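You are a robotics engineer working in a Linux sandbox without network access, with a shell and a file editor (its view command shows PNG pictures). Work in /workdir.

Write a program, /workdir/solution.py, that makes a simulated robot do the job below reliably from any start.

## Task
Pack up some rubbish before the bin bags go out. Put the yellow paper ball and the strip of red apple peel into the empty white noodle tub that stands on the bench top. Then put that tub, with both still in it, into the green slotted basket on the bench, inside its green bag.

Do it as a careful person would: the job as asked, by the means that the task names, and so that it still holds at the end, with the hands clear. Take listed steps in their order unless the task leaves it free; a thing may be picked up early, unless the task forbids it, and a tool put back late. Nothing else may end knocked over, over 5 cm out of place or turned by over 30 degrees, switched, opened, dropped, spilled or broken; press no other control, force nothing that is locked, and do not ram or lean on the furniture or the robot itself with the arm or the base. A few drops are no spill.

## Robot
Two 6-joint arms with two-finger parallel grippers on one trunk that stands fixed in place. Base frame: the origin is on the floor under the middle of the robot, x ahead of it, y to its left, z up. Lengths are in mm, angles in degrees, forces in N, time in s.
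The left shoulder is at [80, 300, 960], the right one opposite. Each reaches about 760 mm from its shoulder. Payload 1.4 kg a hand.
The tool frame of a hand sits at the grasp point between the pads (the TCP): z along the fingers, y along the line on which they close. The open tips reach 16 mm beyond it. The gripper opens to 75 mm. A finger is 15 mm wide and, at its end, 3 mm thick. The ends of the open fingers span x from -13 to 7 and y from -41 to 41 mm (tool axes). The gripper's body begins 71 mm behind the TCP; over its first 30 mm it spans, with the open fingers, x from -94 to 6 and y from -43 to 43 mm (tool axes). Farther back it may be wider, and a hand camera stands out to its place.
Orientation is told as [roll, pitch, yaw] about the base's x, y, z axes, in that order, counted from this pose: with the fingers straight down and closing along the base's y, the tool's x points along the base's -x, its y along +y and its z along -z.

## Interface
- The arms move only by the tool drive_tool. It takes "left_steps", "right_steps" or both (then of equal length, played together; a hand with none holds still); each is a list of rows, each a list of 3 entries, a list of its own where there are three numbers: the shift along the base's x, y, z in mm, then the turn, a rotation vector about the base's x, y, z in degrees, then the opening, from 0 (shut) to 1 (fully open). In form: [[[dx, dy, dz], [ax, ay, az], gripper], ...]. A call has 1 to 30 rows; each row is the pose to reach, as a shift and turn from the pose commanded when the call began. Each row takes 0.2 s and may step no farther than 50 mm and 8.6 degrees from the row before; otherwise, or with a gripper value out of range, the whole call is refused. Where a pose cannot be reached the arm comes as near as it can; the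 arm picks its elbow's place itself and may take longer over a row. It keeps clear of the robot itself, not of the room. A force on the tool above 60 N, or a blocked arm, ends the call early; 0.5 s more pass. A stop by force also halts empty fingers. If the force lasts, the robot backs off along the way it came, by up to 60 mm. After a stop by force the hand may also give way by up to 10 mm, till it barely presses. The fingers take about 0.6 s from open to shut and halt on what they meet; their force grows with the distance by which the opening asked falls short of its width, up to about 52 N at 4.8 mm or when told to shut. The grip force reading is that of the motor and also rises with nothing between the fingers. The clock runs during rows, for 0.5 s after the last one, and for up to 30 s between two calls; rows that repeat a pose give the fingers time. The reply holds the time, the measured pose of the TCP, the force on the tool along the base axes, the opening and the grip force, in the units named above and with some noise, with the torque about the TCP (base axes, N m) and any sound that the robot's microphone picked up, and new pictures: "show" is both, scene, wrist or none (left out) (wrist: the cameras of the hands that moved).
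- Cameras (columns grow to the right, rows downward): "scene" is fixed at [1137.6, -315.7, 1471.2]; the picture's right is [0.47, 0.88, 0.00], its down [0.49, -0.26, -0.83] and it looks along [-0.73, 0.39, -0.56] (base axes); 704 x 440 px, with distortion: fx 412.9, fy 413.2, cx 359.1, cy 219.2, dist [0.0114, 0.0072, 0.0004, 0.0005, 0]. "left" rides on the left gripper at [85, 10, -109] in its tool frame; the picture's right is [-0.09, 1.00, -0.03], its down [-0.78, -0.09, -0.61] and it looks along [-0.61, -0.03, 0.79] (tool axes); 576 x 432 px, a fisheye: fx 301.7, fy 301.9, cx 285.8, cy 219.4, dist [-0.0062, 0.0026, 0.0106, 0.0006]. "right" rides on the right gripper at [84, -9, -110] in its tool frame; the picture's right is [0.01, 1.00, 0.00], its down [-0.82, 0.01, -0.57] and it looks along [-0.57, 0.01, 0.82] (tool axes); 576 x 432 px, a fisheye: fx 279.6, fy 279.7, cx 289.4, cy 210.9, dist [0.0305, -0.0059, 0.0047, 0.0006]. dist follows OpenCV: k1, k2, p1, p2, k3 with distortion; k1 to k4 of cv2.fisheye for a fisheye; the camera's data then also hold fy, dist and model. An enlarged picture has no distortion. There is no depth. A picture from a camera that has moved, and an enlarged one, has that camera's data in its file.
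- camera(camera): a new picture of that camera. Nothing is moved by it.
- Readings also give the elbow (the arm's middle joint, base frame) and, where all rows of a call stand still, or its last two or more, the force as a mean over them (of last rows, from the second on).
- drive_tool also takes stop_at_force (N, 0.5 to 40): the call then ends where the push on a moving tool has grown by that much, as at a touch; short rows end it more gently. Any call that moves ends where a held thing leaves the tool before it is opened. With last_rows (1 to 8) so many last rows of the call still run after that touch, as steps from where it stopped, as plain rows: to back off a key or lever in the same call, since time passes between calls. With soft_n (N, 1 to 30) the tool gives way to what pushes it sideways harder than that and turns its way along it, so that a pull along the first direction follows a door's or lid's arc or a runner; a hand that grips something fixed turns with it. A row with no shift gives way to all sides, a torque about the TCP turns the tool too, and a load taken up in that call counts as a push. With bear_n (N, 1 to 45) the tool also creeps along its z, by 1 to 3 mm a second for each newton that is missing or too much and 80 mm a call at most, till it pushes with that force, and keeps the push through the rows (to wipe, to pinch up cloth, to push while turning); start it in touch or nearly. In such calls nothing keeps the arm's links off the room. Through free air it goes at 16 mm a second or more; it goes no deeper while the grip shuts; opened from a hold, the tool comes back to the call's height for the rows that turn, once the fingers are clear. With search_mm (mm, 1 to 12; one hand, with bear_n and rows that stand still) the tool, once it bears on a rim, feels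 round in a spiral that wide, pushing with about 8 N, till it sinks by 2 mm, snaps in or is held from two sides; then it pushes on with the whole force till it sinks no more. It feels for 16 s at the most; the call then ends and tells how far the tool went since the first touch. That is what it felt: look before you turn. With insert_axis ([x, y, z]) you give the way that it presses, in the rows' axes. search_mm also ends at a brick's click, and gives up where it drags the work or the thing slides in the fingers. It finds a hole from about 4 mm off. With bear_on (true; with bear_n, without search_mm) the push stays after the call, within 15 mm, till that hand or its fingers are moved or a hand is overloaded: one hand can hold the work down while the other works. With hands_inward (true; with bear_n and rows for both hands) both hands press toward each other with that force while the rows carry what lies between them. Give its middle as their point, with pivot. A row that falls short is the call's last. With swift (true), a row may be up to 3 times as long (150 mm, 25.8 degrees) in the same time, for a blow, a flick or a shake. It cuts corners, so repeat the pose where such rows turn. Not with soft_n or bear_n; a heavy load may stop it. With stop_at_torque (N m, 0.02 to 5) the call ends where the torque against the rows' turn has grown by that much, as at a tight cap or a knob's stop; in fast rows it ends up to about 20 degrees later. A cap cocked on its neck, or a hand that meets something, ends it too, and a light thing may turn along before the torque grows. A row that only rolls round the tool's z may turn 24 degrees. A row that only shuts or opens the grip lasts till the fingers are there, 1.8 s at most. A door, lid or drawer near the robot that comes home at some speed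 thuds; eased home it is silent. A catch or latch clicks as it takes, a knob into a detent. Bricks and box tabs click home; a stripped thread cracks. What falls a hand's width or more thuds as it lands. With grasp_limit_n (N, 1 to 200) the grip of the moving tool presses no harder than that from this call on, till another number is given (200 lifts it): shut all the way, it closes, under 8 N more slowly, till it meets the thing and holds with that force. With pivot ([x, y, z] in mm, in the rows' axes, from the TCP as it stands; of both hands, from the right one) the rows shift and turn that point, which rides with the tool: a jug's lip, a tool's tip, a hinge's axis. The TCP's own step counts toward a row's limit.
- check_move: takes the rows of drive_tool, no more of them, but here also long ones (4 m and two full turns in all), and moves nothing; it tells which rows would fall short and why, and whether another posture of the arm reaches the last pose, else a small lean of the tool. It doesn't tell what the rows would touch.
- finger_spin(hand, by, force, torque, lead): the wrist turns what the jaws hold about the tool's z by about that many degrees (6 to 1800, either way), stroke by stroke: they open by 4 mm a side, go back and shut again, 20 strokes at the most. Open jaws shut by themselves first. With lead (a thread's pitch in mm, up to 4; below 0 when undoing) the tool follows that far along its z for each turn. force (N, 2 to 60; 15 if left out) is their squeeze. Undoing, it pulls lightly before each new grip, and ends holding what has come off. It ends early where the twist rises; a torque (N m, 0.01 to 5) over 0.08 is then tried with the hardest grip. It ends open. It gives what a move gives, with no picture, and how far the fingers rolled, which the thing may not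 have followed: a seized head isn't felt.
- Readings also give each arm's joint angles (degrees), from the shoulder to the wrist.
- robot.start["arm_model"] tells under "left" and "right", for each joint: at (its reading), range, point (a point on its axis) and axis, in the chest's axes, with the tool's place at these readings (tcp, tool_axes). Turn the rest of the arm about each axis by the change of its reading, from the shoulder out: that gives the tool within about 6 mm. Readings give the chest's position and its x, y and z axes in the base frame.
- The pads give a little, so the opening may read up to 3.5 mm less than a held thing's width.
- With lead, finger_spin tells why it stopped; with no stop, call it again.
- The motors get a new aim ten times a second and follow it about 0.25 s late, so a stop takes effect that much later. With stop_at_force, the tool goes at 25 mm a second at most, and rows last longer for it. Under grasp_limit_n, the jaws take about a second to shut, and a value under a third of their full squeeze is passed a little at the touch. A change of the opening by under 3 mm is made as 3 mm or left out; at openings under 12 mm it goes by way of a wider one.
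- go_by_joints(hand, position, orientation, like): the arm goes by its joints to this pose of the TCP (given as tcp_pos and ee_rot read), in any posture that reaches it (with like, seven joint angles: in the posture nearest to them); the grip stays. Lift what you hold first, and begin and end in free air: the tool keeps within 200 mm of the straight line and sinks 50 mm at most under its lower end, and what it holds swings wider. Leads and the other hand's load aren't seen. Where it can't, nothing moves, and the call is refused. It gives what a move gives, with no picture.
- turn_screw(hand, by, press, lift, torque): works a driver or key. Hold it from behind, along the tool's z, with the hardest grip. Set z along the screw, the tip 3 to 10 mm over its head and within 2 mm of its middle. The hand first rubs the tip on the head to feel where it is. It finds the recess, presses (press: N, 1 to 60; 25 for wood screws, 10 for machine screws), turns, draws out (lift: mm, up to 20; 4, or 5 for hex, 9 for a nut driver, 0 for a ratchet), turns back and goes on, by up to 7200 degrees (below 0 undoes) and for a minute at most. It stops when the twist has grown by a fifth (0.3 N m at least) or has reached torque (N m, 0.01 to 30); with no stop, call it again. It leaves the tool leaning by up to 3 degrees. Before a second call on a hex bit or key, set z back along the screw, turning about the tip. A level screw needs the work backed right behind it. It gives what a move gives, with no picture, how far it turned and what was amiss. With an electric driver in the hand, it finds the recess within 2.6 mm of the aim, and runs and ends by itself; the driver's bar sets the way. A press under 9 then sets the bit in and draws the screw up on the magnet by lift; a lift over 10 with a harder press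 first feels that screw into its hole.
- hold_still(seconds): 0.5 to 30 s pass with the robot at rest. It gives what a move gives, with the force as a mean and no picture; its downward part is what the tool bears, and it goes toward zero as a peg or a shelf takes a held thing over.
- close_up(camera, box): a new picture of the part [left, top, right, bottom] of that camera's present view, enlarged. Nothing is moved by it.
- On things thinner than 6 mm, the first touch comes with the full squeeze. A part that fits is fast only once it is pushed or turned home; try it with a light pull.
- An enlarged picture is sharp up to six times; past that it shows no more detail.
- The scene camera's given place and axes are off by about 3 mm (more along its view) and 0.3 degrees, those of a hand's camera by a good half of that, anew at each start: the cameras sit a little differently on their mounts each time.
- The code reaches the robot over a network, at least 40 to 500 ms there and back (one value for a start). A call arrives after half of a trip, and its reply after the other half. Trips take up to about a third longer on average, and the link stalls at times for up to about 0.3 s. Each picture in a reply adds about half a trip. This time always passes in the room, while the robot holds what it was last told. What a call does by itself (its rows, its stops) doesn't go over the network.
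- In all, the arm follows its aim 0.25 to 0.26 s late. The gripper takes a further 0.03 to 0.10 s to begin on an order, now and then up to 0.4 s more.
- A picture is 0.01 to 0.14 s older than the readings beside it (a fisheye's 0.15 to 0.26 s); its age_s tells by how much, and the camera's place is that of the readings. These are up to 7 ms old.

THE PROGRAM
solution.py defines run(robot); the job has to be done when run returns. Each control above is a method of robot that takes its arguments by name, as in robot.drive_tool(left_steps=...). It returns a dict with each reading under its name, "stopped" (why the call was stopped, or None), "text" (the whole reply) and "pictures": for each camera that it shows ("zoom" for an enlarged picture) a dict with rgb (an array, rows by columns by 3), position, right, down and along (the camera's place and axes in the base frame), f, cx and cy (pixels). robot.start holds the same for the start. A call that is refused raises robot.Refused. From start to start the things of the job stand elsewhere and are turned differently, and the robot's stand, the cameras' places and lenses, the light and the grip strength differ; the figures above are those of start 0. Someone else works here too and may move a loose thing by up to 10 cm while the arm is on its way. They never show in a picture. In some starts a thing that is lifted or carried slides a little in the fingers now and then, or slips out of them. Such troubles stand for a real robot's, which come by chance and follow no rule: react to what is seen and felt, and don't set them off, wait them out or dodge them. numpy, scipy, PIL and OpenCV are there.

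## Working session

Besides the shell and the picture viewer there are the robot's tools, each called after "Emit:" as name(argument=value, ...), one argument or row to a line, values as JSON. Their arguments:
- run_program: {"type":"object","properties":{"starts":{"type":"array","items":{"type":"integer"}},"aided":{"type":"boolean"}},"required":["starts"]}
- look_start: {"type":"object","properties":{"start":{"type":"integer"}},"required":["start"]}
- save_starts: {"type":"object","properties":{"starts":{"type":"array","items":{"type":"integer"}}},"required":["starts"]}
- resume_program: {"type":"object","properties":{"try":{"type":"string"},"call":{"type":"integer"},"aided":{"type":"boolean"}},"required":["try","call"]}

Start 0 reads:
t: 0.0
left_tcp_pos: [304.7, 299.3, 883.7]
left_ee_rot: [-0.4, 0.2, -0.3]
left_wrist_force: [0.0, -0.4, -0.3]
left_wrist_torque: [-0.01, 0.0, -0.02]
left_gripper_width: 75.0
left_grip_force: 0.0
left_joint angles: [0.0, 8.0, 0.0, 118.5, 53.7, 89.6, -0.3]
left_elbow: [116.9, 299.9, 1220.9]
right_tcp_pos: [397.1, -299.7, 884.3]
right_ee_rot: [-0.5, -0.1, 0.6]
right_wrist_force: [-0.1, -0.6, 0.8]
right_wrist_torque: [0.05, 0.04, -0.04]
right_gripper_width: 75.0
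right_grip_force: 0.0
right_joint angles: [0.3, 26.8, 0.0, 93.4, 59.8, 90.5, -0.3]
right_elbow: [199.1, -298.9, 1196.0]
chest position: [0.0, 0.0, 960.0]
chest axes: [[1.0, 0.0, 0.0], [0.0, 1.0, 0.0], [0.0, 0.0, 1.0]]
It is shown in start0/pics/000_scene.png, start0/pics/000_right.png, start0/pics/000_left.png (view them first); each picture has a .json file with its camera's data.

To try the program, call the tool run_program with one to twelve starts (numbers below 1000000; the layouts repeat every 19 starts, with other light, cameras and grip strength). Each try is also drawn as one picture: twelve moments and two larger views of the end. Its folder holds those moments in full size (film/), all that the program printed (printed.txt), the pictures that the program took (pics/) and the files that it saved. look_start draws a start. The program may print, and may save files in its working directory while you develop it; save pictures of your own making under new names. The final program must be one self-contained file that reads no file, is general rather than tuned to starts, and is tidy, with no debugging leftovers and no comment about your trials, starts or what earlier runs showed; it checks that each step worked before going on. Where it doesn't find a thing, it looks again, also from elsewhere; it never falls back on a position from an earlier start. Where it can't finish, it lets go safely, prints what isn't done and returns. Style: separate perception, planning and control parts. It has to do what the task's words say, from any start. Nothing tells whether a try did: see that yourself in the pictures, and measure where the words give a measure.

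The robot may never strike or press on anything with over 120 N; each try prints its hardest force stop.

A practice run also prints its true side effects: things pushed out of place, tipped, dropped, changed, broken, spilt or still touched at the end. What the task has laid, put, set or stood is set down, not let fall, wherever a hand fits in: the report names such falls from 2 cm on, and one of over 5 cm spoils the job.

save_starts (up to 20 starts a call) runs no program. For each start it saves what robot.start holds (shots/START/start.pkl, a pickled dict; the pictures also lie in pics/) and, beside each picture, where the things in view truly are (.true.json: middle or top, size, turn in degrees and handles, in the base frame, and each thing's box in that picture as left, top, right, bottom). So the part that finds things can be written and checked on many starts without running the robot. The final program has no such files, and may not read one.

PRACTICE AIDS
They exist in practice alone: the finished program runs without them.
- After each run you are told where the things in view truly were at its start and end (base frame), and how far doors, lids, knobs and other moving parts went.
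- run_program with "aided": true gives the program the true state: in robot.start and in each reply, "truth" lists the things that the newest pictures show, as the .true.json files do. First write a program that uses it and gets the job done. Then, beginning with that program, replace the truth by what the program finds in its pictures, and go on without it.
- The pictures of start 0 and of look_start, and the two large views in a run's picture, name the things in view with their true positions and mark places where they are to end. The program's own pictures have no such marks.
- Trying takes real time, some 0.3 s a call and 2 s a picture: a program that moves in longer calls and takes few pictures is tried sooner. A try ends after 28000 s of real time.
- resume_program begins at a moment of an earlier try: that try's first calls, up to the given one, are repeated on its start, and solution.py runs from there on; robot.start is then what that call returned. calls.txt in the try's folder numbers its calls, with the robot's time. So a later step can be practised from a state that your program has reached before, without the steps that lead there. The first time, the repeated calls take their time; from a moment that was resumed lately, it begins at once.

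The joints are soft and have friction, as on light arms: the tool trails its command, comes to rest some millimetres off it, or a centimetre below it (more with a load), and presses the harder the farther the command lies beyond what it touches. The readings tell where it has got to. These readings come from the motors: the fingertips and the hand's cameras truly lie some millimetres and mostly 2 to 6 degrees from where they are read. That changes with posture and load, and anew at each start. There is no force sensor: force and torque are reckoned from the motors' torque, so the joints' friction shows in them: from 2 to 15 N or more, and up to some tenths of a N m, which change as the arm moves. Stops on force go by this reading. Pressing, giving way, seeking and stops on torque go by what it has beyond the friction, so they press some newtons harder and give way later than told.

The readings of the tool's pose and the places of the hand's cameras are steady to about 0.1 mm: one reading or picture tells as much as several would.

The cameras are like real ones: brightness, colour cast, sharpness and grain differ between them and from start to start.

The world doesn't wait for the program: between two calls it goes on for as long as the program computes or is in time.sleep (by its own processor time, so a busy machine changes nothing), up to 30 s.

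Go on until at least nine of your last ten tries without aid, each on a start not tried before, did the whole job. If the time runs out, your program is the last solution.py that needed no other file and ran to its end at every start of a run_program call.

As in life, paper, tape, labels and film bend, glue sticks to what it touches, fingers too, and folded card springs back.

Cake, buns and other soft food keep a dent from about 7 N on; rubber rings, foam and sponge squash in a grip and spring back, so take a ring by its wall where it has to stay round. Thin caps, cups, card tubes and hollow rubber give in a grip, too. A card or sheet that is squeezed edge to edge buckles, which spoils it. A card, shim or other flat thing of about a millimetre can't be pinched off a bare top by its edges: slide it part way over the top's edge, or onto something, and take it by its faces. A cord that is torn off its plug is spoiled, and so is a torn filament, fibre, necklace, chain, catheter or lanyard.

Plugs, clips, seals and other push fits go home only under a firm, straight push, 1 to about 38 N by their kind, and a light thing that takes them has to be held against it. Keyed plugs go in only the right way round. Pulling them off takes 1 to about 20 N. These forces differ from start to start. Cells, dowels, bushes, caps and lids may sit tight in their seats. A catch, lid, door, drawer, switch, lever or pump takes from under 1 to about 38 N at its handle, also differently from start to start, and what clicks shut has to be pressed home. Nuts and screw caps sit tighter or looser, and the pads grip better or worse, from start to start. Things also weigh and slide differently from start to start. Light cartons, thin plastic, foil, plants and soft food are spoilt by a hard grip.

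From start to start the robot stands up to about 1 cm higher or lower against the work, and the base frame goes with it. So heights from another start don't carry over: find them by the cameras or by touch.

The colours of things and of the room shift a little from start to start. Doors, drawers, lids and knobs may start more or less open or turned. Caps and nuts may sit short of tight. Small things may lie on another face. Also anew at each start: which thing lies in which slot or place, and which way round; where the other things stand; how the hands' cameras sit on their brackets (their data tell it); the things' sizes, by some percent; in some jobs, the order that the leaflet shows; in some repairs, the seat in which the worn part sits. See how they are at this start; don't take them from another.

```bash
cd /workdir && ls -laR . | head -50 && cat start0/pics/*.json; nproc; free -g; python3 -V; python3 -c "import cv2, scipy, numpy; print(cv2.__version__, scipy.__version__, numpy.__version__)"
```

```text
.:
total 16
drwxr-xr-x  4 agent agent 4096 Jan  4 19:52 .
drwxr-xr-x 22 root  root  4096 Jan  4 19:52 ..
drwxr-xr-x  2 agent agent 4096 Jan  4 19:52 pics
drwxr-xr-x  3 agent agent 4096 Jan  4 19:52 start0

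./pics:
total 8
drwxr-xr-x 2 agent agent 4096 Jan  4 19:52 .
drwxr-xr-x 4 agent agent 4096 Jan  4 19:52 ..

./start0:
total 12
drwxr-xr-x 3 agent agent 4096 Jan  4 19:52 .
drwxr-xr-x 4 agent agent 4096 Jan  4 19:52 ..
drwxr-xr-x 2 agent agent 4096 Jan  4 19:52 pics

./start0/pics:
total 1084
drwxr-xr-x 2 agent agent   4096 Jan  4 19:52 .
drwxr-xr-x 3 agent agent   4096 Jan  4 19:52 ..
-rw-r--r-- 1 agent agent    271 Jan  1  1970 000_left.json
-rw-r--r-- 1 agent agent 363234 Jan  1  1970 000_left.png
-rw-r--r-- 1 agent agent    273 Jan  1  1970 000_right.json
-rw-r--r-- 1 agent agent 291586 Jan  1  1970 000_right.png
-rw-r--r-- 1 agent agent    274 Jan  1  1970 000_scene.json
-rw-r--r-- 1 agent agent 427224 Jan  1  1970 000_scene.png
{"position": [219.0, 310.5, 993.3], "right": [0.0975, 0.995, 0.0213], "down": [0.7863, -0.0901, 0.6113], "along": [0.6102, -0.0429, -0.7912], "f": 301.7, "cx": 285.8, "cy": 219.4, "fy": 301.9, "dist": [-0.0062, 0.0026, 0.0106, 0.0006], "model": "fisheye", "age_s": 0.175}{"position": [313.1, -308.2, 992.5], "right": [-0.0227, 0.9997, -0.0045], "down": [0.8216, 0.0211, 0.5696], "along": [0.5695, 0.0093, -0.8219], "f": 279.6, "cx": 289.4, "cy": 210.9, "fy": 279.7, "dist": [0.0305, -0.0059, 0.0047, 0.0006], "model": "fisheye", "age_s": 0.225}{"position": [1137.6, -315.7, 1471.2], "right": [0.4671, 0.8842, 0.0], "down": [0.4935, -0.2607, -0.8298], "along": [-0.7337, 0.3876, -0.5581], "f": 412.9, "cx": 359.1, "cy": 219.2, "fy": 413.2, "dist": [0.0114, 0.0072, 0.0004, 0.0005, 0], "model": "radial", "age_s": 0.119}2
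               total        used        free      shared  buff/cache   available
Mem:               3           0           3           0           0           3
Swap:              0           0           0
Python 3.13.15
4.12.0 1.16.1 2.3.5
```

View /workdir/start0/pics/000_scene.png

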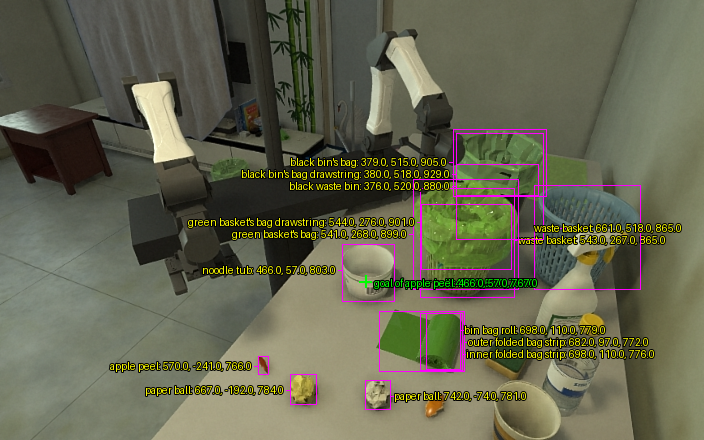

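View /workdir/start0/pics/000_right.png

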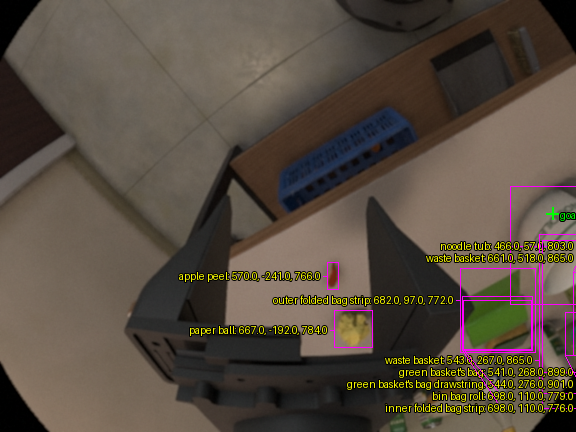

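View /workdir/start0/pics/000_left.png

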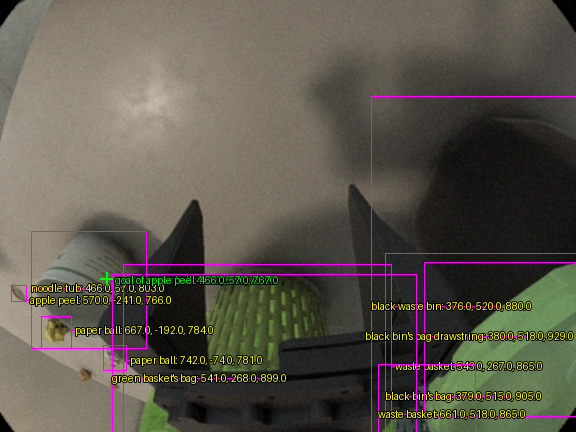

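Emit:
save_starts(
  starts=[0,1,2,3,4,5,6,7,8,9,10,11,12,13,14,15,16,17,18,19],
)

```text
shots/0: start.pkl, pics/000_scene.true.json, pics/000_right.true.json, pics/000_left.true.json
shots/1: start.pkl, pics/000_scene.true.json, pics/000_right.true.json, pics/000_left.true.json
shots/2: start.pkl, pics/000_scene.true.json, pics/000_right.true.json, pics/000_left.true.json
shots/3: start.pkl, pics/000_scene.true.json, pics/000_right.true.json, pics/000_left.true.json
shots/4: start.pkl, pics/000_scene.true.json, pics/000_right.true.json, pics/000_left.true.json
shots/5: start.pkl, pics/000_scene.true.json, pics/000_right.true.json, pics/000_left.true.json
shots/6: start.pkl, pics/000_scene.true.json, pics/000_right.true.json, pics/000_left.true.json
shots/7: start.pkl, pics/000_scene.true.json, pics/000_right.true.json, pics/000_left.true.json
shots/8: start.pkl, pics/000_scene.true.json, pics/000_right.true.json, pics/000_left.true.json
shots/9: start.pkl, pics/000_scene.true.json, pics/000_right.true.json, pics/000_left.true.json
shots/10: start.pkl, pics/000_scene.true.json, pics/000_right.true.json, pics/000_left.true.json
shots/11: start.pkl, pics/000_scene.true.json, pics/000_right.true.json, pics/000_left.true.json
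shots/12: start.pkl, pics/000_scene.true.json, pics/000_right.true.json, pics/000_left.true.json
shots/13: start.pkl, pics/000_scene.true.json, pics/000_right.true.json, pics/000_left.true.json
shots/14: start.pkl, pics/000_scene.true.json, pics/000_right.true.json, pics/000_left.true.json
shots/15: start.pkl, pics/000_scene.true.json, pics/000_right.true.json, pics/000_left.true.json
shots/16: start.pkl, pics/000_scene.true.json, pics/000_right.true.json, pics/000_left.true.json
shots/17: start.pkl, pics/000_scene.true.json, pics/000_right.true.json, pics/000_left.true.json
shots/18: start.pkl, pics/000_scene.true.json, pics/000_right.true.json, pics/000_left.true.json
shots/19: start.pkl, pics/000_scene.true.json, pics/000_right.true.json, pics/000_left.true.json
```

```bash
cd /workdir && ls shots/0 shots/0/pics && cat shots/0/pics/000_scene.true.json && python3 -c "
import pickle
d=pickle.load(open('shots/0/start.pkl','rb'))
for k,v in d.items():
    if k=='pictures':
        for c,p in v.items(): print(c,{a:(b.shape if a=='rgb' else b) for a,b in p.items()})
    else: print(k,repr(v))
"
```

```text
shots/0:
pics
start.pkl

shots/0/pics:
000_left.json
000_left.png
000_left.true.json
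000_right.json
000_right.png
000_right.true.json
000_scene.json
000_scene.png
000_scene.true.json
{"time_s": 0.0, "things": [{"name": "paper ball", "centre": [667.0, -192.0, 784.0], "size": [60.0, 55.0, 48.0], "yaw": -10.0, "tilt": 0, "foot_top_z": [760.0, 808.0], "box": [290, 374, 316, 404]}, {"name": "noodle tub", "centre": [466.0, 57.0, 803.0], "size": [124.0, 121.0, 85.0], "yaw": -34.0, "tilt": 0, "foot_top_z": [760.0, 845.0], "box": [342, 244, 394, 301]}, {"name": "apple peel", "centre": [570.0, -241.0, 766.0], "size": [48.0, 15.0, 11.0], "yaw": -175.0, "tilt": 0, "foot_top_z": [760.0, 771.0], "box": [258, 356, 268, 374]}, {"name": "waste basket", "centre": [543.0, 267.0, 865.0], "size": [207.0, 207.0, 210.0], "yaw": 39.0, "tilt": 0, "foot_top_z": [760.0, 970.0], "box": [420, 188, 514, 297]}, {"name": "black bin's bag", "centre": [379.0, 515.0, 905.0], "corners": [[313.0, 632.0, 937.0], [288.0, 431.0, 954.0], [480.0, 432.0, 946.0], [451.0, 607.0, 980.0]], "top_z": 1009.0, "box": [453, 129, 546, 196]}, {"name": "black waste bin", "centre": [376.0, 520.0, 880.0], "size": [218.0, 247.0, 240.0], "yaw": 39.0, "tilt": 0, "foot_top_z": [760.0, 1000.0], "box": [456, 133, 543, 239]}, {"name": "black bin's bag drawstring", "centre": [380.0, 518.0, 929.0], "corners": [[291.0, 606.0, 910.0], [294.0, 447.0, 944.0], [466.0, 420.0, 918.0], [456.0, 594.0, 934.0]], "top_z": 947.0, "box": [456, 164, 538, 195]}, {"name": "green basket's bag", "centre": [541.0, 268.0, 899.0], "corners": [[477.0, 392.0, 920.0], [431.0, 224.0, 938.0], [603.0, 153.0, 935.0], [639.0, 325.0, 946.0]], "top_z": 988.0, "box": [413, 179, 518, 289]}, {"name": "green basket's bag drawstring", "centre": [544.0, 276.0, 901.0], "corners": [[484.0, 386.0, 897.0], [456.0, 222.0, 924.0], [602.0, 158.0, 891.0], [629.0,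 329.0, 891.0]], "top_z": 932.0, "box": [421, 204, 511, 269]}, {"name": "waste basket", "centre": [661.0, 518.0, 865.0], "size": [207.0, 207.0, 210.0], "yaw": 39.0, "tilt": 0, "foot_top_z": [760.0, 970.0], "box": [534, 185, 640, 289]}, {"name": "paper ball", "centre": [742.0, -74.0, 781.0], "size": [54.0, 49.0, 42.0], "yaw": -29.0, "tilt": 0, "foot_top_z": [760.0, 801.0], "box": [365, 380, 390, 409]}, {"name": "outer folded bag strip", "centre": [682.0, 97.0, 772.0], "corners": [[685.0, 177.0, 772.0], [562.0, 77.0, 760.0], [638.0, -16.0, 760.0], [761.0, 84.0, 772.0]], "top_z": 799.0, "own_corners": [[562.0, 77.0, 760.0], [638.0, -16.0, 760.0], [721.0, 51.0, 761.0], [645.0, 144.0, 761.0]], "lies_open": 0.37, "box": [379, 311, 464, 371]}, {"name": "bin bag roll", "centre": [698.0, 110.0, 779.0], "size": [122.0, 36.0, 36.0], "yaw": -51.0, "tilt": 3, "foot_top_z": [760.0, 798.0], "box": [426, 313, 460, 369]}, {"name": "inner folded bag strip", "centre": [698.0, 110.0, 776.0], "corners": [[682.0, 175.0, 769.0], [636.0, 137.0, 771.0], [712.0, 44.0, 771.0], [758.0, 82.0, 769.0]], "top_z": 798.0, "own_corners": [[646.0, 145.0, 760.0], [721.0, 52.0, 761.0], [738.0, 65.0, 761.0], [662.0, 158.0, 761.0]], "lies_open": 0.15, "box": [420, 313, 462, 370]}]}stopped None
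text 't: 0.0\nleft_tcp_pos: [304.7, 299.3, 883.7]\nleft_ee_rot: [-0.4, 0.2, -0.3]\nleft_wrist_force: [0.0, -0.4, -0.3]\nleft_wrist_torque: [-0.01, 0.0, -0.02]\nleft_gripper_width: 75.0\nleft_grip_force: 0.0\nleft_joint angles: [0.0, 8.0, 0.0, 118.5, 53.7, 89.6, -0.3]\nleft_elbow: [116.9, 299.9, 1220.9]\nright_tcp_pos: [397.1, -299.7, 884.3]\nright_ee_rot: [-0.5, -0.1, 0.6]\nright_wrist_force: [-0.1, -0.6, 0.8]\nright_wrist_torque: [0.05, 0.04, -0.04]\nright_gripper_width: 75.0\nright_grip_force: 0.0\nright_joint angles: [0.3, 26.8, 0.0, 93.4, 59.8, 90.5, -0.3]\nright_elbow: [199.1, -298.9, 1196.0]\nchest position: [0.0, 0.0, 960.0]\nchest axes: [[1.0, 0.0, 0.0], [0.0, 1.0, 0.0], [0.0, 0.0, 1.0]]'
t 0.0
left_tcp_pos [304.7, 299.3, 883.7]
left_ee_rot [-0.4, 0.2, -0.3]
left_wrist_force [0.0, -0.4, -0.3]
left_wrist_torque [-0.01, 0.0, -0.02]
left_gripper_width 75.0
left_grip_force 0.0
left_joint angles [0.0, 8.0, 0.0, 118.5, 53.7, 89.6, -0.3]
left_elbow [116.9, 299.9, 1220.9]
right_tcp_pos [397.1, -299.7, 884.3]
right_ee_rot [-0.5, -0.1, 0.6]
right_wrist_force [-0.1, -0.6, 0.8]
right_wrist_torque [0.05, 0.04, -0.04]
right_gripper_width 75.0
right_grip_force 0.0
right_joint angles [0.3, 26.8, 0.0, 93.4, 59.8, 90.5, -0.3]
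right_elbow [199.1, -298.9, 1196.0]
chest position [0.0, 0.0, 960.0]
chest axes [[1.0, 0.0, 0.0], [0.0, 1.0, 0.0], [0.0, 0.0, 1.0]]
scene {'position': array([1137.6, -315.7, 1471.2]), 'right': array([0.4671, 0.8842, 0.    ]), 'down': array([ 0.4935, -0.2607, -0.8298]), 'along': array([-0.7337,  0.3876, -0.5581]), 'f': 412.9, 'cx': 359.1, 'cy': 219.2, 'fy': 413.2, 'dist': array([0.0114, 0.0072, 0.0004, 0.0005, 0.    ]), 'model': 'radial', 'age_s': 0.119, 'rgb': (440, 704, 3)}
right {'position': array([ 313.1, -308.2,  992.5]), 'right': array([-0.0227,  0.9997, -0.0045]), 'down': array([0.8216, 0.0211, 0.5696]), 'along': array([ 0.5695,  0.0093, -0.8219]), 'f': 279.6, 'cx': 289.4, 'cy': 210.9, 'fy': 279.7, 'dist': array([ 0.0305, -0.0059,  0.0047,  0.0006]), 'model': 'fisheye', 'age_s': 0.225, 'rgb': (432, 576, 3)}
left {'position': array([219. , 310.5, 993.3]), 'right': array([0.0975, 0.995 , 0.0213]), 'down': array([ 0.7863, -0.0901,  0.6113]), 'along': array([ 0.6102, -0.0429, -0.7912]), 'f': 301.7, 'cx': 285.8, 'cy': 219.4, 'fy': 301.9, 'dist': array([-0.0062,  0.0026,  0.0106,  0.0006]), 'model': 'fisheye', 'age_s': 0.175, 'rgb': (432, 576, 3)}
arm_model {'left': {'at': [-0.01, 8.03, 0.0, 118.48, 53.68, 89.62, -0.33], 'range': [[-148.0, 173.0], [-88.0, 118.0], [0.0, 0.0], [2.0, 175.0], [-88.0, 88.0], [2.0, 178.0], [-118.0, 118.0]], 'point': [[60.0, 300.0, -40.9], [80.0, 300.0, 0.0], [80.0, 300.0, 0.0], [116.9, 300.0, 261.4], [349.5, 300.0, 163.9], [388.7, 300.1, 89.7], [349.1, 299.8, 54.6]], 'axis': [[0.0, 0.0, -1.0], [-0.0002, 1.0, 0.0], [0.0, 0.0, 0.0], [-0.0002, 1.0, 0.0], [-0.0002, 1.0, 0.0], [1.0, 0.0002, -0.0034], [0.0034, 0.0066, 1.0]], 'slides': [False, False, False, False, False, False, False], 'tcp': [304.7, 299.2, -76.3], 'tool_axes': [[-1.0, 0.0055, 0.0033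], [0.0054, 1.0, -0.0066], [-0.0034, -0.0066, -1.0]]}, 'right': {'at': [0.32, 26.76, 0.0, 93.39, 59.79, 90.45, -0.3], 'range': [[-148.0, 173.0], [-88.0, 118.0], [0.0, 0.0], [2.0, 175.0], [-88.0, 88.0], [2.0, 178.0], [-118.0, 118.0]], 'point': [[60.0, -300.0, -40.9], [80.0, -299.9, 0.0], [80.0, -299.9, 0.0], [198.9, -299.2, 235.7], [440.9, -297.9, 164.6], [480.4, -297.7, 90.6], [441.0, -298.2, 55.3]], 'axis': [[0.0, 0.0, 1.0], [-0.0055, 1.0, 0.0], [0.0, 0.0, 0.0], [-0.0055, 1.0, 0.0], [-0.0055, 1.0, 0.0], [-1.0, -0.0055, -0.0011], [0.0012, -0.0079, -1.0]], 'slides': [False, False, False, False, False, False, False], 'tcp': [397.1, -299.7, -75.8], 'tool_axes': [[-0.9999, -0.0107, -0.0011], [-0.0107, 0.9999, -0.0079], [0.0012, -0.0079, -1.0]]}}
```

```bash
cd /workdir && mkdir -p dev view && cat > dev/ov.py <<'E'
import pickle,json,numpy as np,cv2
for g in range(5):
    ims=[]
    for s in range(g*4,g*4+4):
        d=pickle.load(open(f'shots/{s}/start.pkl','rb'))
        im=d['pictures']['scene']['rgb'][:,:,::-1].copy()
        cv2.putText(im,str(s),(10,30),0,1,(0,255,255),2)
        ims.append(im)
    cv2.imwrite(f'view/ov{g}.png',np.vstack([np.hstack(ims[:2]),np.hstack(ims[2:])]))
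for s in range(20):
    d=pickle.load(open(f'shots/{s}/start.pkl','rb'))
    print(s,'cam',d['pictures']['scene']['position'],d['pictures']['scene']['along'],d['left_tcp_pos'],d['right_tcp_pos'],d['left_ee_rot'],d['right_ee_rot'],d['chest position'])
    for t in json.load(open(f'shots/{s}/pics/000_scene.true.json'))['things']:
        if 'size' in t: print('   ',t['name'],t['centre'],t['size'],t['yaw'],t['tilt'],t['foot_top_z'])
        elif t['name']=="green basket's bag": print('   ',t['name'],t['centre'],t['top_z'])
E
python3 dev/ov.py
```

```text
0 cam [1137.6 -315.7 1471.2] [-0.7337  0.3876 -0.5581] [304.7, 299.3, 883.7] [397.1, -299.7, 884.3] [-0.4, 0.2, -0.3] [-0.5, -0.1, 0.6] [0.0, 0.0, 960.0]
    paper ball [667.0, -192.0, 784.0] [60.0, 55.0, 48.0] -10.0 0 [760.0, 808.0]
    noodle tub [466.0, 57.0, 803.0] [124.0, 121.0, 85.0] -34.0 0 [760.0, 845.0]
    apple peel [570.0, -241.0, 766.0] [48.0, 15.0, 11.0] -175.0 0 [760.0, 771.0]
    waste basket [543.0, 267.0, 865.0] [207.0, 207.0, 210.0] 39.0 0 [760.0, 970.0]
    black waste bin [376.0, 520.0, 880.0] [218.0, 247.0, 240.0] 39.0 0 [760.0, 1000.0]
    green basket's bag [541.0, 268.0, 899.0] 988.0
    waste basket [661.0, 518.0, 865.0] [207.0, 207.0, 210.0] 39.0 0 [760.0, 970.0]
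    paper ball [742.0, -74.0, 781.0] [54.0, 49.0, 42.0] -29.0 0 [760.0, 801.0]
    bin bag roll [698.0, 110.0, 779.0] [122.0, 36.0, 36.0] -51.0 3 [760.0, 798.0]
1 cam [ 797.5 -684.6 1931.7] [-0.3144  0.6205 -0.7184] [302.5, 302.3, 890.2] [392.7, -296.2, 883.9] [0.3, 0.8, 0.1] [0.4, 0.9, 0.7] [0.1, -0.1, 960.1]
    paper ball [624.0, -26.0, 790.0] [60.0, 55.0, 48.0] -125.0 0 [766.0, 814.0]
    noodle tub [447.0, 133.0, 809.0] [124.0, 121.0, 85.0] -178.0 0 [766.0, 852.0]
    apple peel [462.0, -55.0, 772.0] [49.0, 15.0, 11.0] -40.0 0 [766.0, 777.0]
    waste basket [550.0, 353.0, 872.0] [207.0, 207.0, 210.0] 42.0 0 [766.0, 977.0]
    green basket's bag [548.0, 354.0, 905.0] 994.0
    black waste bin [370.0, 596.0, 886.0] [218.0, 247.0, 240.0] 42.0 0 [766.0, 1006.0]
    bin bag roll [713.0, 204.0, 785.0] [122.0, 36.0, 36.0] -48.0 3 [767.0, 804.0]
2 cam [ 735.7 -565.4 1676.1] [-0.2818  0.5757 -0.7675] [295.7, 242.8, 887.8] [396.8, -300.9, 883.9] [-0.1, 0.7, -0.7] [0.3, 0.0, 0.0] [-0.1, 0.1, 960.1]
    paper ball [569.0, -157.0, 775.0] [60.0, 55.0, 48.0] -133.0 0 [751.0, 799.0]
    noodle tub [462.0, -33.0, 794.0] [124.0, 121.0, 85.0] -42.0 0 [751.0, 836.0]
    apple peel [600.0, -316.0, 756.0] [48.0, 15.0, 11.0] -34.0 0 [751.0, 762.0]
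    waste basket [581.0, 207.0, 856.0] [207.0, 207.0, 210.0] 45.0 0 [751.0, 961.0]
    black waste bin [389.0, 441.0, 871.0] [218.0, 247.0, 240.0] 45.0 0 [751.0, 991.0]
    green basket's bag [579.0, 208.0, 890.0] 979.0
    waste basket [673.0, 468.0, 856.0] [207.0, 207.0, 210.0] 45.0 0 [751.0, 961.0]
3 cam [ 878.3 -472.2 1557.8] [-0.4817  0.5899 -0.6481] [307.4, 297.9, 885.6] [397.5, -302.0, 884.3] [-0.2, -0.5, -0.6] [0.0, -0.2, -0.1] [-0.0, 0.1, 960.0]
    paper ball [523.0, -118.0, 787.0] [60.0, 55.0, 48.0] -93.0 0 [763.0, 811.0]
    noodle tub [428.0, 19.0, 806.0] [124.0, 121.0, 85.0] -148.0 0 [763.0, 848.0]
    apple peel [553.0, -202.0, 768.0] [48.0, 15.0, 11.0] -54.0 0 [763.0, 774.0]
    waste basket [532.0, 303.0, 868.0] [207.0, 207.0, 210.0] 40.0 0 [763.0, 973.0]
    green basket's bag [530.0, 304.0, 902.0] 990.0
    black waste bin [363.0, 553.0, 883.0] [218.0, 247.0, 240.0] 40.0 0 [763.0, 1003.0]
    bin bag roll [689.0, 147.0, 782.0] [122.0, 36.0, 36.0] -50.0 3 [763.0, 801.0]
    waste basket [647.0, 555.0, 868.0] [207.0, 207.0, 210.0] 40.0 0 [763.0, 973.0]
    paper ball [735.0, -36.0, 783.0] [54.0, 50.0, 41.0] -28.0 0 [763.0, 804.0]
4 cam [ 731.7 -576.5 1542.3] [-0.3743  0.7415 -0.5569] [306.9, 301.2, 884.6] [395.7, -301.7, 884.1] [0.2, -0.4, -0.1] [-0.3, 0.3, 0.2] [0.0, 0.0, 959.8]
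    paper ball [627.0, 28.0, 790.0] [60.0, 55.0, 48.0] -177.0 0 [766.0, 814.0]
    noodle tub [406.0, 191.0, 809.0] [124.0, 121.0, 85.0] -147.0 0 [766.0, 852.0]
    apple peel [468.0, -16.0, 772.0] [50.0, 15.0, 11.0] 168.0 0 [766.0, 777.0]
    waste basket [529.0, 376.0, 872.0] [207.0, 207.0, 210.0] 46.0 0 [766.0, 977.0]
    green basket's bag [528.0, 377.0, 905.0] 993.0
    black waste bin [333.0, 605.0, 886.0] [218.0, 247.0, 240.0] 46.0 0 [766.0, 1006.0]
    bin bag roll [703.0, 239.0, 785.0] [122.0, 36.0, 36.0] -44.0 3 [767.0, 804.0]
5 cam [1022.5 -769.1 1701.3] [-0.4917  0.6799 -0.544 ] [305.3, 298.6, 884.5] [395.7, -300.9, 884.1] [-0.1, 0.0, -0.5] [0.4, 0.3, -0.1] [0.1, 0.1, 960.1]
    paper ball [574.0, -15.0, 789.0] [60.0, 55.0, 48.0] 139.0 0 [765.0, 813.0]
    noodle tub [403.0, 118.0, 807.0] [124.0, 121.0, 85.0] -176.0 0 [765.0, 850.0]
    apple peel [469.0, 5.0, 770.0] [49.0, 15.0, 11.0] -69.0 0 [765.0, 776.0]
    waste basket [510.0, 340.0, 870.0] [207.0, 207.0, 210.0] 42.0 0 [765.0, 975.0]
    green basket's bag [509.0, 341.0, 903.0] 992.0
    black waste bin [332.0, 584.0, 885.0] [218.0, 247.0, 240.0] 42.0 0 [765.0, 1005.0]
    bin bag roll [673.0, 190.0, 784.0] [122.0, 36.0, 36.0] -48.0 3 [765.0, 802.0]
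    waste basket [617.0, 596.0, 870.0] [207.0, 207.0, 210.0] 42.0 0 [765.0, 975.0]
6 cam [ 732.2 -577.3 1579. ] [-0.2876  0.6938 -0.6603] [306.8, 300.7, 885.8] [397.0, -299.3, 885.4] [-0.3, -0.4, 0.1] [-0.3, -0.1, 0.5] [0.3, -0.1, 959.8]
    paper ball [670.0, -171.0, 791.0] [60.0, 55.0, 48.0] 0.0 0 [767.0, 815.0]
    noodle tub [494.0, 68.0, 810.0] [124.0, 121.0, 85.0] 87.0 0 [767.0, 852.0]
    apple peel [612.0, -99.0, 772.0] [47.0, 14.0, 11.0] -32.0 0 [767.0, 778.0]
    waste basket [585.0, 315.0, 872.0] [207.0, 207.0, 210.0] 43.0 0 [767.0, 977.0]
    black waste bin [400.0, 555.0, 887.0] [218.0, 247.0, 240.0] 43.0 0 [767.0, 1007.0]
    green basket's bag [584.0, 316.0, 906.0] 995.0
7 cam [ 442.5  627.6 1687.8] [-0.026  -0.5497 -0.835 ] [305.0, 297.8, 884.2] [396.7, -299.2, 884.2] [-0.4, 0.1, -0.5] [0.4, 0.0, 0.2] [-0.1, 0.1, 960.0]
    paper ball [639.0, -25.0, 775.0] [60.0, 55.0, 48.0] 34.0 0 [751.0, 799.0]
    noodle tub [484.0, -17.0, 794.0] [124.0, 121.0, 85.0] 58.0 0 [751.0, 837.0]
    apple peel [598.0, -210.0, 757.0] [49.0, 15.0, 10.0] -144.0 0 [751.0, 762.0]
    waste basket [528.0, 300.0, 857.0] [207.0, 207.0, 210.0] 49.0 0 [751.0, 962.0]
    black waste bin [319.0, 518.0, 871.0] [218.0, 247.0, 240.0] 49.0 0 [751.0, 991.0]
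    green basket's bag [526.0, 300.0, 890.0] 979.0
    noodle tub [322.0, 510.0, 800.0] [124.0, 121.0, 85.0] 90.0 2 [755.0, 845.0]
    greasy napkin [322.0, 509.0, 792.0] [70.0, 70.0, 60.0] 174.0 2 [760.0, 823.0]
    waste basket [599.0, 568.0, 857.0] [207.0, 207.0, 210.0] 49.0 0 [751.0, 962.0]
    bin bag roll [709.0, 173.0, 770.0] [122.0, 36.0, 36.0] -41.0 3 [752.0, 789.0]
8 cam [ 246.1 -439.2 1686. ] [ 0.2568  0.5685 -0.7816] [302.4, 301.6, 891.8] [396.3, -297.1, 884.0] [0.2, 0.8, -0.1] [0.3, 0.2, 0.6] [0.1, 0.1, 959.9]
    paper ball [651.0, -103.0, 789.0] [60.0, 55.0, 48.0] 21.0 0 [765.0, 813.0]
    noodle tub [473.0, 57.0, 808.0] [124.0, 121.0, 85.0] 68.0 0 [765.0, 851.0]
    apple peel [456.0, -62.0, 771.0] [46.0, 14.0, 11.0] -52.0 0 [765.0, 776.0]
    waste basket [563.0, 265.0, 871.0] [207.0, 207.0, 210.0] 44.0 0 [765.0, 976.0]
    black waste bin [374.0, 501.0, 885.0] [218.0, 247.0, 240.0] 44.0 0 [765.0, 1005.0]
    green basket's bag [562.0, 266.0, 904.0] 993.0
    waste basket [658.0, 525.0, 871.0] [207.0, 207.0, 210.0] 44.0 0 [765.0, 976.0]
9 cam [ 956.9  173.6 1726.7] [-0.6108 -0.1383 -0.7796] [299.8, 242.5, 887.8] [399.3, -299.7, 885.9] [-0.3, -0.4, 0.1] [-0.4, -0.7, 0.6] [0.0, -0.1, 960.1]
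    paper ball [639.0, -202.0, 790.0] [60.0, 55.0, 48.0] -146.0 0 [766.0, 814.0]
    noodle tub [444.0, 0.0, 809.0] [124.0, 121.0, 85.0] 67.0 0 [766.0, 852.0]
    apple peel [526.0, -125.0, 772.0] [46.0, 14.0, 11.0] 153.0 0 [766.0, 777.0]
    waste basket [501.0, 271.0, 872.0] [207.0, 207.0, 210.0] 47.0 0 [766.0, 977.0]
    green basket's bag [499.0, 272.0, 905.0] 992.0
    black waste bin [301.0, 498.0, 886.0] [218.0, 247.0, 240.0] 47.0 0 [766.0, 1006.0]
    noodle tub [304.0, 490.0, 815.0] [124.0, 121.0, 85.0] 87.0 2 [770.0, 860.0]
    bin bag roll [676.0, 136.0, 785.0] [122.0, 36.0, 36.0] -43.0 3 [767.0, 804.0]
    waste basket [584.0, 535.0, 872.0] [207.0, 207.0, 210.0] 47.0 0 [766.0, 977.0]
10 cam [ 426.5  559.9 1704.9] [-0.0344 -0.53   -0.8473] [304.3, 242.7, 886.8] [396.5, -297.4, 887.9] [0.3, -1.1, 0.1] [0.4, 0.0, 0.5] [0.1, 0.0, 960.2]
    paper ball [515.0, -164.0, 778.0] [60.0, 55.0, 48.0] -72.0 0 [754.0, 802.0]
    noodle tub [487.0, 6.0, 797.0] [124.0, 121.0, 85.0] 137.0 0 [754.0, 840.0]
    apple peel [500.0, -230.0, 760.0] [48.0, 15.0, 11.0] 98.0 0 [754.0, 765.0]
    waste basket [526.0, 230.0, 860.0] [207.0, 207.0, 210.0] 48.0 0 [754.0, 965.0]
    black waste bin [324.0, 455.0, 874.0] [218.0, 247.0, 240.0] 48.0 0 [754.0, 994.0]
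    green basket's bag [524.0, 230.0, 893.0] 981.0
    noodle tub [325.0, 448.0, 802.0] [124.0, 121.0, 85.0] 87.0 1 [759.0, 845.0]
    greasy napkin [325.0, 447.0, 793.0] [70.0, 70.0, 60.0] 172.0 1 [763.0, 824.0]
    waste basket [606.0, 495.0, 860.0] [207.0, 207.0, 210.0] 48.0 0 [754.0, 965.0]
    bin bag roll [702.0, 97.0, 773.0] [122.0, 36.0, 36.0] -42.0 3 [755.0, 792.0]
    spray bottle [746.0, 336.0, 889.0] [111.0, 58.0, 270.0] -173.0 0 [754.0, 1024.0]
11 cam [1039.  -437.5 1450.2] [-0.6172  0.6027 -0.5058] [306.8, 300.5, 885.3] [398.0, -298.8, 884.3] [-0.4, -0.4, 0.1] [0.4, -0.2, 0.2] [-0.1, 0.2, 960.0]
    paper ball [670.0, -35.0, 786.0] [60.0, 55.0, 48.0] -107.0 0 [762.0, 810.0]
    noodle tub [497.0, 118.0, 805.0] [124.0, 121.0, 85.0] -40.0 0 [762.0, 848.0]
    apple peel [415.0, 48.0, 768.0] [48.0, 15.0, 11.0] -147.0 0 [762.0, 774.0]
    waste basket [540.0, 350.0, 868.0] [207.0, 207.0, 210.0] 42.0 0 [762.0, 973.0]
    green basket's bag [539.0, 351.0, 901.0] 991.0
    black waste bin [362.0, 594.0, 882.0] [218.0, 247.0, 240.0] 42.0 0 [762.0, 1002.0]
    bin bag roll [703.0, 200.0, 781.0] [122.0, 36.0, 36.0] -48.0 3 [763.0, 800.0]
12 cam [1125.6 -148.7 1498.1] [-0.7676  0.2697 -0.5814] [238.1, 462.3, 1034.2] [396.8, -301.7, 883.5] [0.4, -0.2, -0.1] [0.4, -0.1, -0.2] [0.1, -0.1, 960.1]
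    paper ball [646.0, -160.0, 791.0] [60.0, 55.0, 48.0] -127.0 0 [767.0, 815.0]
    noodle tub [407.0, 55.0, 810.0] [124.0, 121.0, 85.0] -142.0 0 [767.0, 853.0]
    apple peel [422.0, -84.0, 773.0] [50.0, 15.0, 11.0] -147.0 0 [767.0, 779.0]
    waste basket [471.0, 264.0, 873.0] [207.0, 207.0, 210.0] 42.0 0 [767.0, 978.0]
    black waste bin [290.0, 506.0, 887.0] [218.0, 247.0, 240.0] 42.0 0 [767.0, 1007.0]
    noodle tub [291.0, 498.0, 816.0] [124.0, 121.0, 85.0] 83.0 1 [772.0, 860.0]
    greasy napkin [291.0, 497.0, 807.0] [70.0, 70.0, 60.0] 167.0 1 [776.0, 838.0]
    green basket's bag [469.0, 265.0, 906.0] 996.0
    waste basket [574.0, 521.0, 873.0] [207.0, 207.0, 210.0] 42.0 0 [767.0, 978.0]
    paper ball [690.0, -65.0, 789.0] [54.0, 50.0, 44.0] -25.0 0 [767.0, 811.0]
13 cam [1415.4 -259.8 1628.8] [-0.8293  0.2748 -0.4865] [485.5, 192.5, 892.5] [396.2, -302.6, 884.0] [-0.5, -0.8, -0.6] [-0.3, 0.2, 0.0] [-0.1, -0.1, 960.1]
    paper ball [543.0, 4.0, 792.0] [60.0, 55.0, 48.0] -53.0 0 [768.0, 816.0]
    noodle tub [386.0, 90.0, 810.0] [124.0, 121.0, 85.0] 131.0 0 [768.0, 853.0]
    apple peel [491.0, -142.0, 773.0] [47.0, 15.0, 11.0] 52.0 0 [768.0, 779.0]
    waste basket [426.0, 361.0, 873.0] [207.0, 207.0, 210.0] 51.0 0 [768.0, 978.0]
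    bin bag roll [610.0, 237.0, 787.0] [122.0, 36.0, 36.0] -39.0 3 [768.0, 805.0]
    green basket's bag [424.0, 361.0, 906.0] 994.0
    paper ball [690.0, 66.0, 790.0] [52.0, 47.0, 45.0] -17.0 0 [768.0, 813.0]
    orange peel [741.0, 172.0, 774.0] [56.0, 33.0, 13.0] 40.0 0 [768.0, 781.0]
    spray bottle [659.0, 491.0, 903.0] [111.0, 58.0, 270.0] -139.0 0 [768.0, 1037.0]
    paper cup [823.0, 282.0, 824.0] [92.0, 90.0, 112.0] 71.0 0 [768.0, 880.0]
    water bottle [837.0, 447.0, 874.0] [64.0, 64.0, 213.0] 91.0 0 [768.0, 981.0]
14 cam [1130.  -463.4 1504.1] [-0.6544  0.4657 -0.5957] [388.7, 222.2, 887.2] [393.9, -300.9, 884.6] [-0.4, -0.4, 0.1] [0.3, 0.7, 0.1] [0.2, 0.1, 960.1]
    paper ball [700.0, -309.0, 783.0] [60.0, 55.0, 48.0] 127.0 0 [759.0, 807.0]
    noodle tub [619.0, -183.0, 802.0] [124.0, 121.0, 85.0] 116.0 0 [759.0, 844.0]
    apple peel [523.0, -237.0, 764.0] [50.0, 15.0, 11.0] -68.0 0 [759.0, 770.0]
    waste basket [595.0, 167.0, 864.0] [207.0, 207.0, 210.0] 42.0 0 [759.0, 969.0]
    black waste bin [423.0, 408.0, 879.0] [218.0, 247.0, 240.0] 48.0 0 [759.0, 999.0]
    green basket's bag [593.0, 167.0, 898.0] 987.0
    waste basket [700.0, 423.0, 864.0] [207.0, 207.0, 210.0] 42.0 0 [759.0, 969.0]
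    bin bag roll [758.0, 18.0, 778.0] [122.0, 36.0, 36.0] -48.0 3 [759.0, 797.0]
15 cam [1178.2  -35.2 1460. ] [-0.8309  0.1532 -0.535 ] [305.6, 299.5, 885.1] [397.7, -300.9, 884.5] [-0.5, -0.1, 0.0] [0.5, -0.1, -0.1] [0.0, -0.2, 960.0]
    paper ball [623.0, -141.0, 778.0] [60.0, 55.0, 48.0] -20.0 0 [754.0, 802.0]
    noodle tub [413.0, 76.0, 797.0] [124.0, 121.0, 85.0] 2.0 0 [754.0, 840.0]
    apple peel [550.0, -194.0, 760.0] [47.0, 15.0, 11.0] -41.0 0 [754.0, 765.0]
    waste basket [516.0, 285.0, 859.0] [207.0, 207.0, 210.0] 47.0 0 [754.0, 965.0]
    green basket's bag [515.0, 286.0, 893.0] 982.0
    black waste bin [316.0, 512.0, 874.0] [218.0, 247.0, 240.0] 47.0 0 [754.0, 994.0]
    waste basket [599.0, 550.0, 859.0] [207.0, 207.0, 210.0] 47.0 0 [754.0, 965.0]
    bin bag roll [692.0, 151.0, 773.0] [122.0, 36.0, 36.0] -43.0 3 [754.0, 792.0]
16 cam [ 849.5 -541.  2000.4] [-0.3413  0.462  -0.8186] [305.4, 299.3, 884.5] [397.5, -297.1, 884.2] [0.4, 0.0, -0.7] [0.4, -0.2, 0.7] [0.1, 0.1, 959.9]
    paper ball [644.0, -186.0, 776.0] [60.0, 55.0, 48.0] 74.0 0 [752.0, 800.0]
    noodle tub [466.0, -79.0, 795.0] [124.0, 121.0, 85.0] 40.0 0 [752.0, 838.0]
    apple peel [517.0, -205.0, 757.0] [47.0, 15.0, 11.0] -115.0 0 [752.0, 763.0]
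    waste basket [512.0, 257.0, 857.0] [207.0, 207.0, 210.0] 40.0 0 [752.0, 962.0]
    black waste bin [340.0, 506.0, 872.0] [218.0, 247.0, 240.0] 40.0 0 [752.0, 992.0]
    green basket's bag [510.0, 258.0, 891.0] 980.0
    noodle tub [342.0, 498.0, 801.0] [124.0, 121.0, 85.0] 80.0 2 [756.0, 846.0]
    waste basket [625.0, 510.0, 857.0] [207.0, 207.0, 210.0] 40.0 0 [752.0, 962.0]
    paper ball [718.0, -80.0, 776.0] [58.0, 53.0, 47.0] -27.0 0 [752.0, 799.0]
    bin bag roll [670.0, 103.0, 771.0] [122.0, 36.0, 36.0] -50.0 3 [752.0, 790.0]
17 cam [ 997.1 -246.7 1605.5] [-0.6293  0.3582 -0.6897] [305.1, 299.9, 884.6] [397.4, -298.9, 884.4] [0.3, 0.1, -0.5] [0.3, -0.2, 0.3] [0.0, -0.0, 959.9]
    paper ball [635.0, -83.0, 783.0] [60.0, 55.0, 48.0] -6.0 0 [759.0, 807.0]
    noodle tub [444.0, 82.0, 802.0] [124.0, 121.0, 85.0] 122.0 0 [759.0, 844.0]
    apple peel [557.0, -191.0, 764.0] [46.0, 14.0, 11.0] 60.0 0 [759.0, 770.0]
    waste basket [519.0, 284.0, 864.0] [207.0, 207.0, 210.0] 45.0 0 [759.0, 969.0]
    green basket's bag [517.0, 284.0, 898.0] 987.0
    black waste bin [325.0, 516.0, 879.0] [218.0, 247.0, 240.0] 45.0 0 [759.0, 999.0]
    waste basket [609.0, 546.0, 864.0] [207.0, 207.0, 210.0] 45.0 0 [759.0, 969.0]
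    bin bag roll [690.0, 144.0, 778.0] [122.0, 36.0, 36.0] -45.0 3 [759.0, 797.0]
18 cam [ 700.6 -545.4 1567.4] [-0.3391  0.667  -0.6635] [306.3, 297.8, 886.2] [398.8, -299.4, 885.6] [-0.3, -0.3, -0.5] [-0.3, -0.5, 0.6] [-0.1, 0.2, 959.8]
    paper ball [535.0, -186.0, 791.0] [60.0, 55.0, 48.0] -68.0 0 [767.0, 815.0]
    noodle tub [432.0, 22.0, 809.0] [124.0, 121.0, 85.0] -159.0 0 [767.0, 852.0]
    apple peel [526.0, -59.0, 772.0] [47.0, 14.0, 11.0] -151.0 0 [767.0, 778.0]
    waste basket [512.0, 254.0, 872.0] [207.0, 207.0, 210.0] 43.0 0 [767.0, 977.0]
    black waste bin [330.0, 495.0, 887.0] [218.0, 247.0, 240.0] 43.0 0 [767.0, 1007.0]
    green basket's bag [510.0, 255.0, 905.0] 992.0
    waste basket [615.0, 511.0, 872.0] [207.0, 207.0, 210.0] 43.0 0 [767.0, 977.0]
    paper ball [731.0, -75.0, 788.0] [52.0, 48.0, 43.0] -25.0 0 [767.0, 810.0]
    bin bag roll [676.0, 106.0, 786.0] [122.0, 36.0, 36.0] -47.0 3 [767.0, 804.0]
    spray bottle [740.0, 378.0, 902.0] [111.0, 58.0, 270.0] -147.0 0 [767.0, 1036.0]
19 cam [ 624.8 -468.8 1714.8] [-0.206   0.5533 -0.8071] [305.8, 298.2, 886.0] [397.7, -299.8, 885.6] [-0.3, -0.1, -0.5] [-0.4, -0.3, 0.5] [0.0, -0.0, 960.0]
    paper ball [667.0, -192.0, 784.0] [60.0, 55.0, 48.0] -10.0 0 [760.0, 808.0]
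    noodle tub [466.0, 57.0, 803.0] [124.0, 121.0, 85.0] -34.0 0 [760.0, 845.0]
    apple peel [570.0, -241.0, 766.0] [48.0, 15.0, 11.0] -175.0 0 [760.0, 771.0]
    waste basket [543.0, 267.0, 865.0] [207.0, 207.0, 210.0] 39.0 0 [760.0, 970.0]
    black waste bin [376.0, 520.0, 880.0] [218.0, 247.0, 240.0] 39.0 0 [760.0, 1000.0]
    green basket's bag [541.0, 268.0, 899.0] 988.0
    waste basket [661.0, 518.0, 865.0] [207.0, 207.0, 210.0] 39.0 0 [760.0, 970.0]
    paper ball [742.0, -74.0, 781.0] [54.0, 49.0, 42.0] -29.0 0 [760.0, 801.0]
    bin bag roll [698.0, 110.0, 779.0] [122.0, 36.0, 36.0] -51.0 3 [760.0, 798.0]
```

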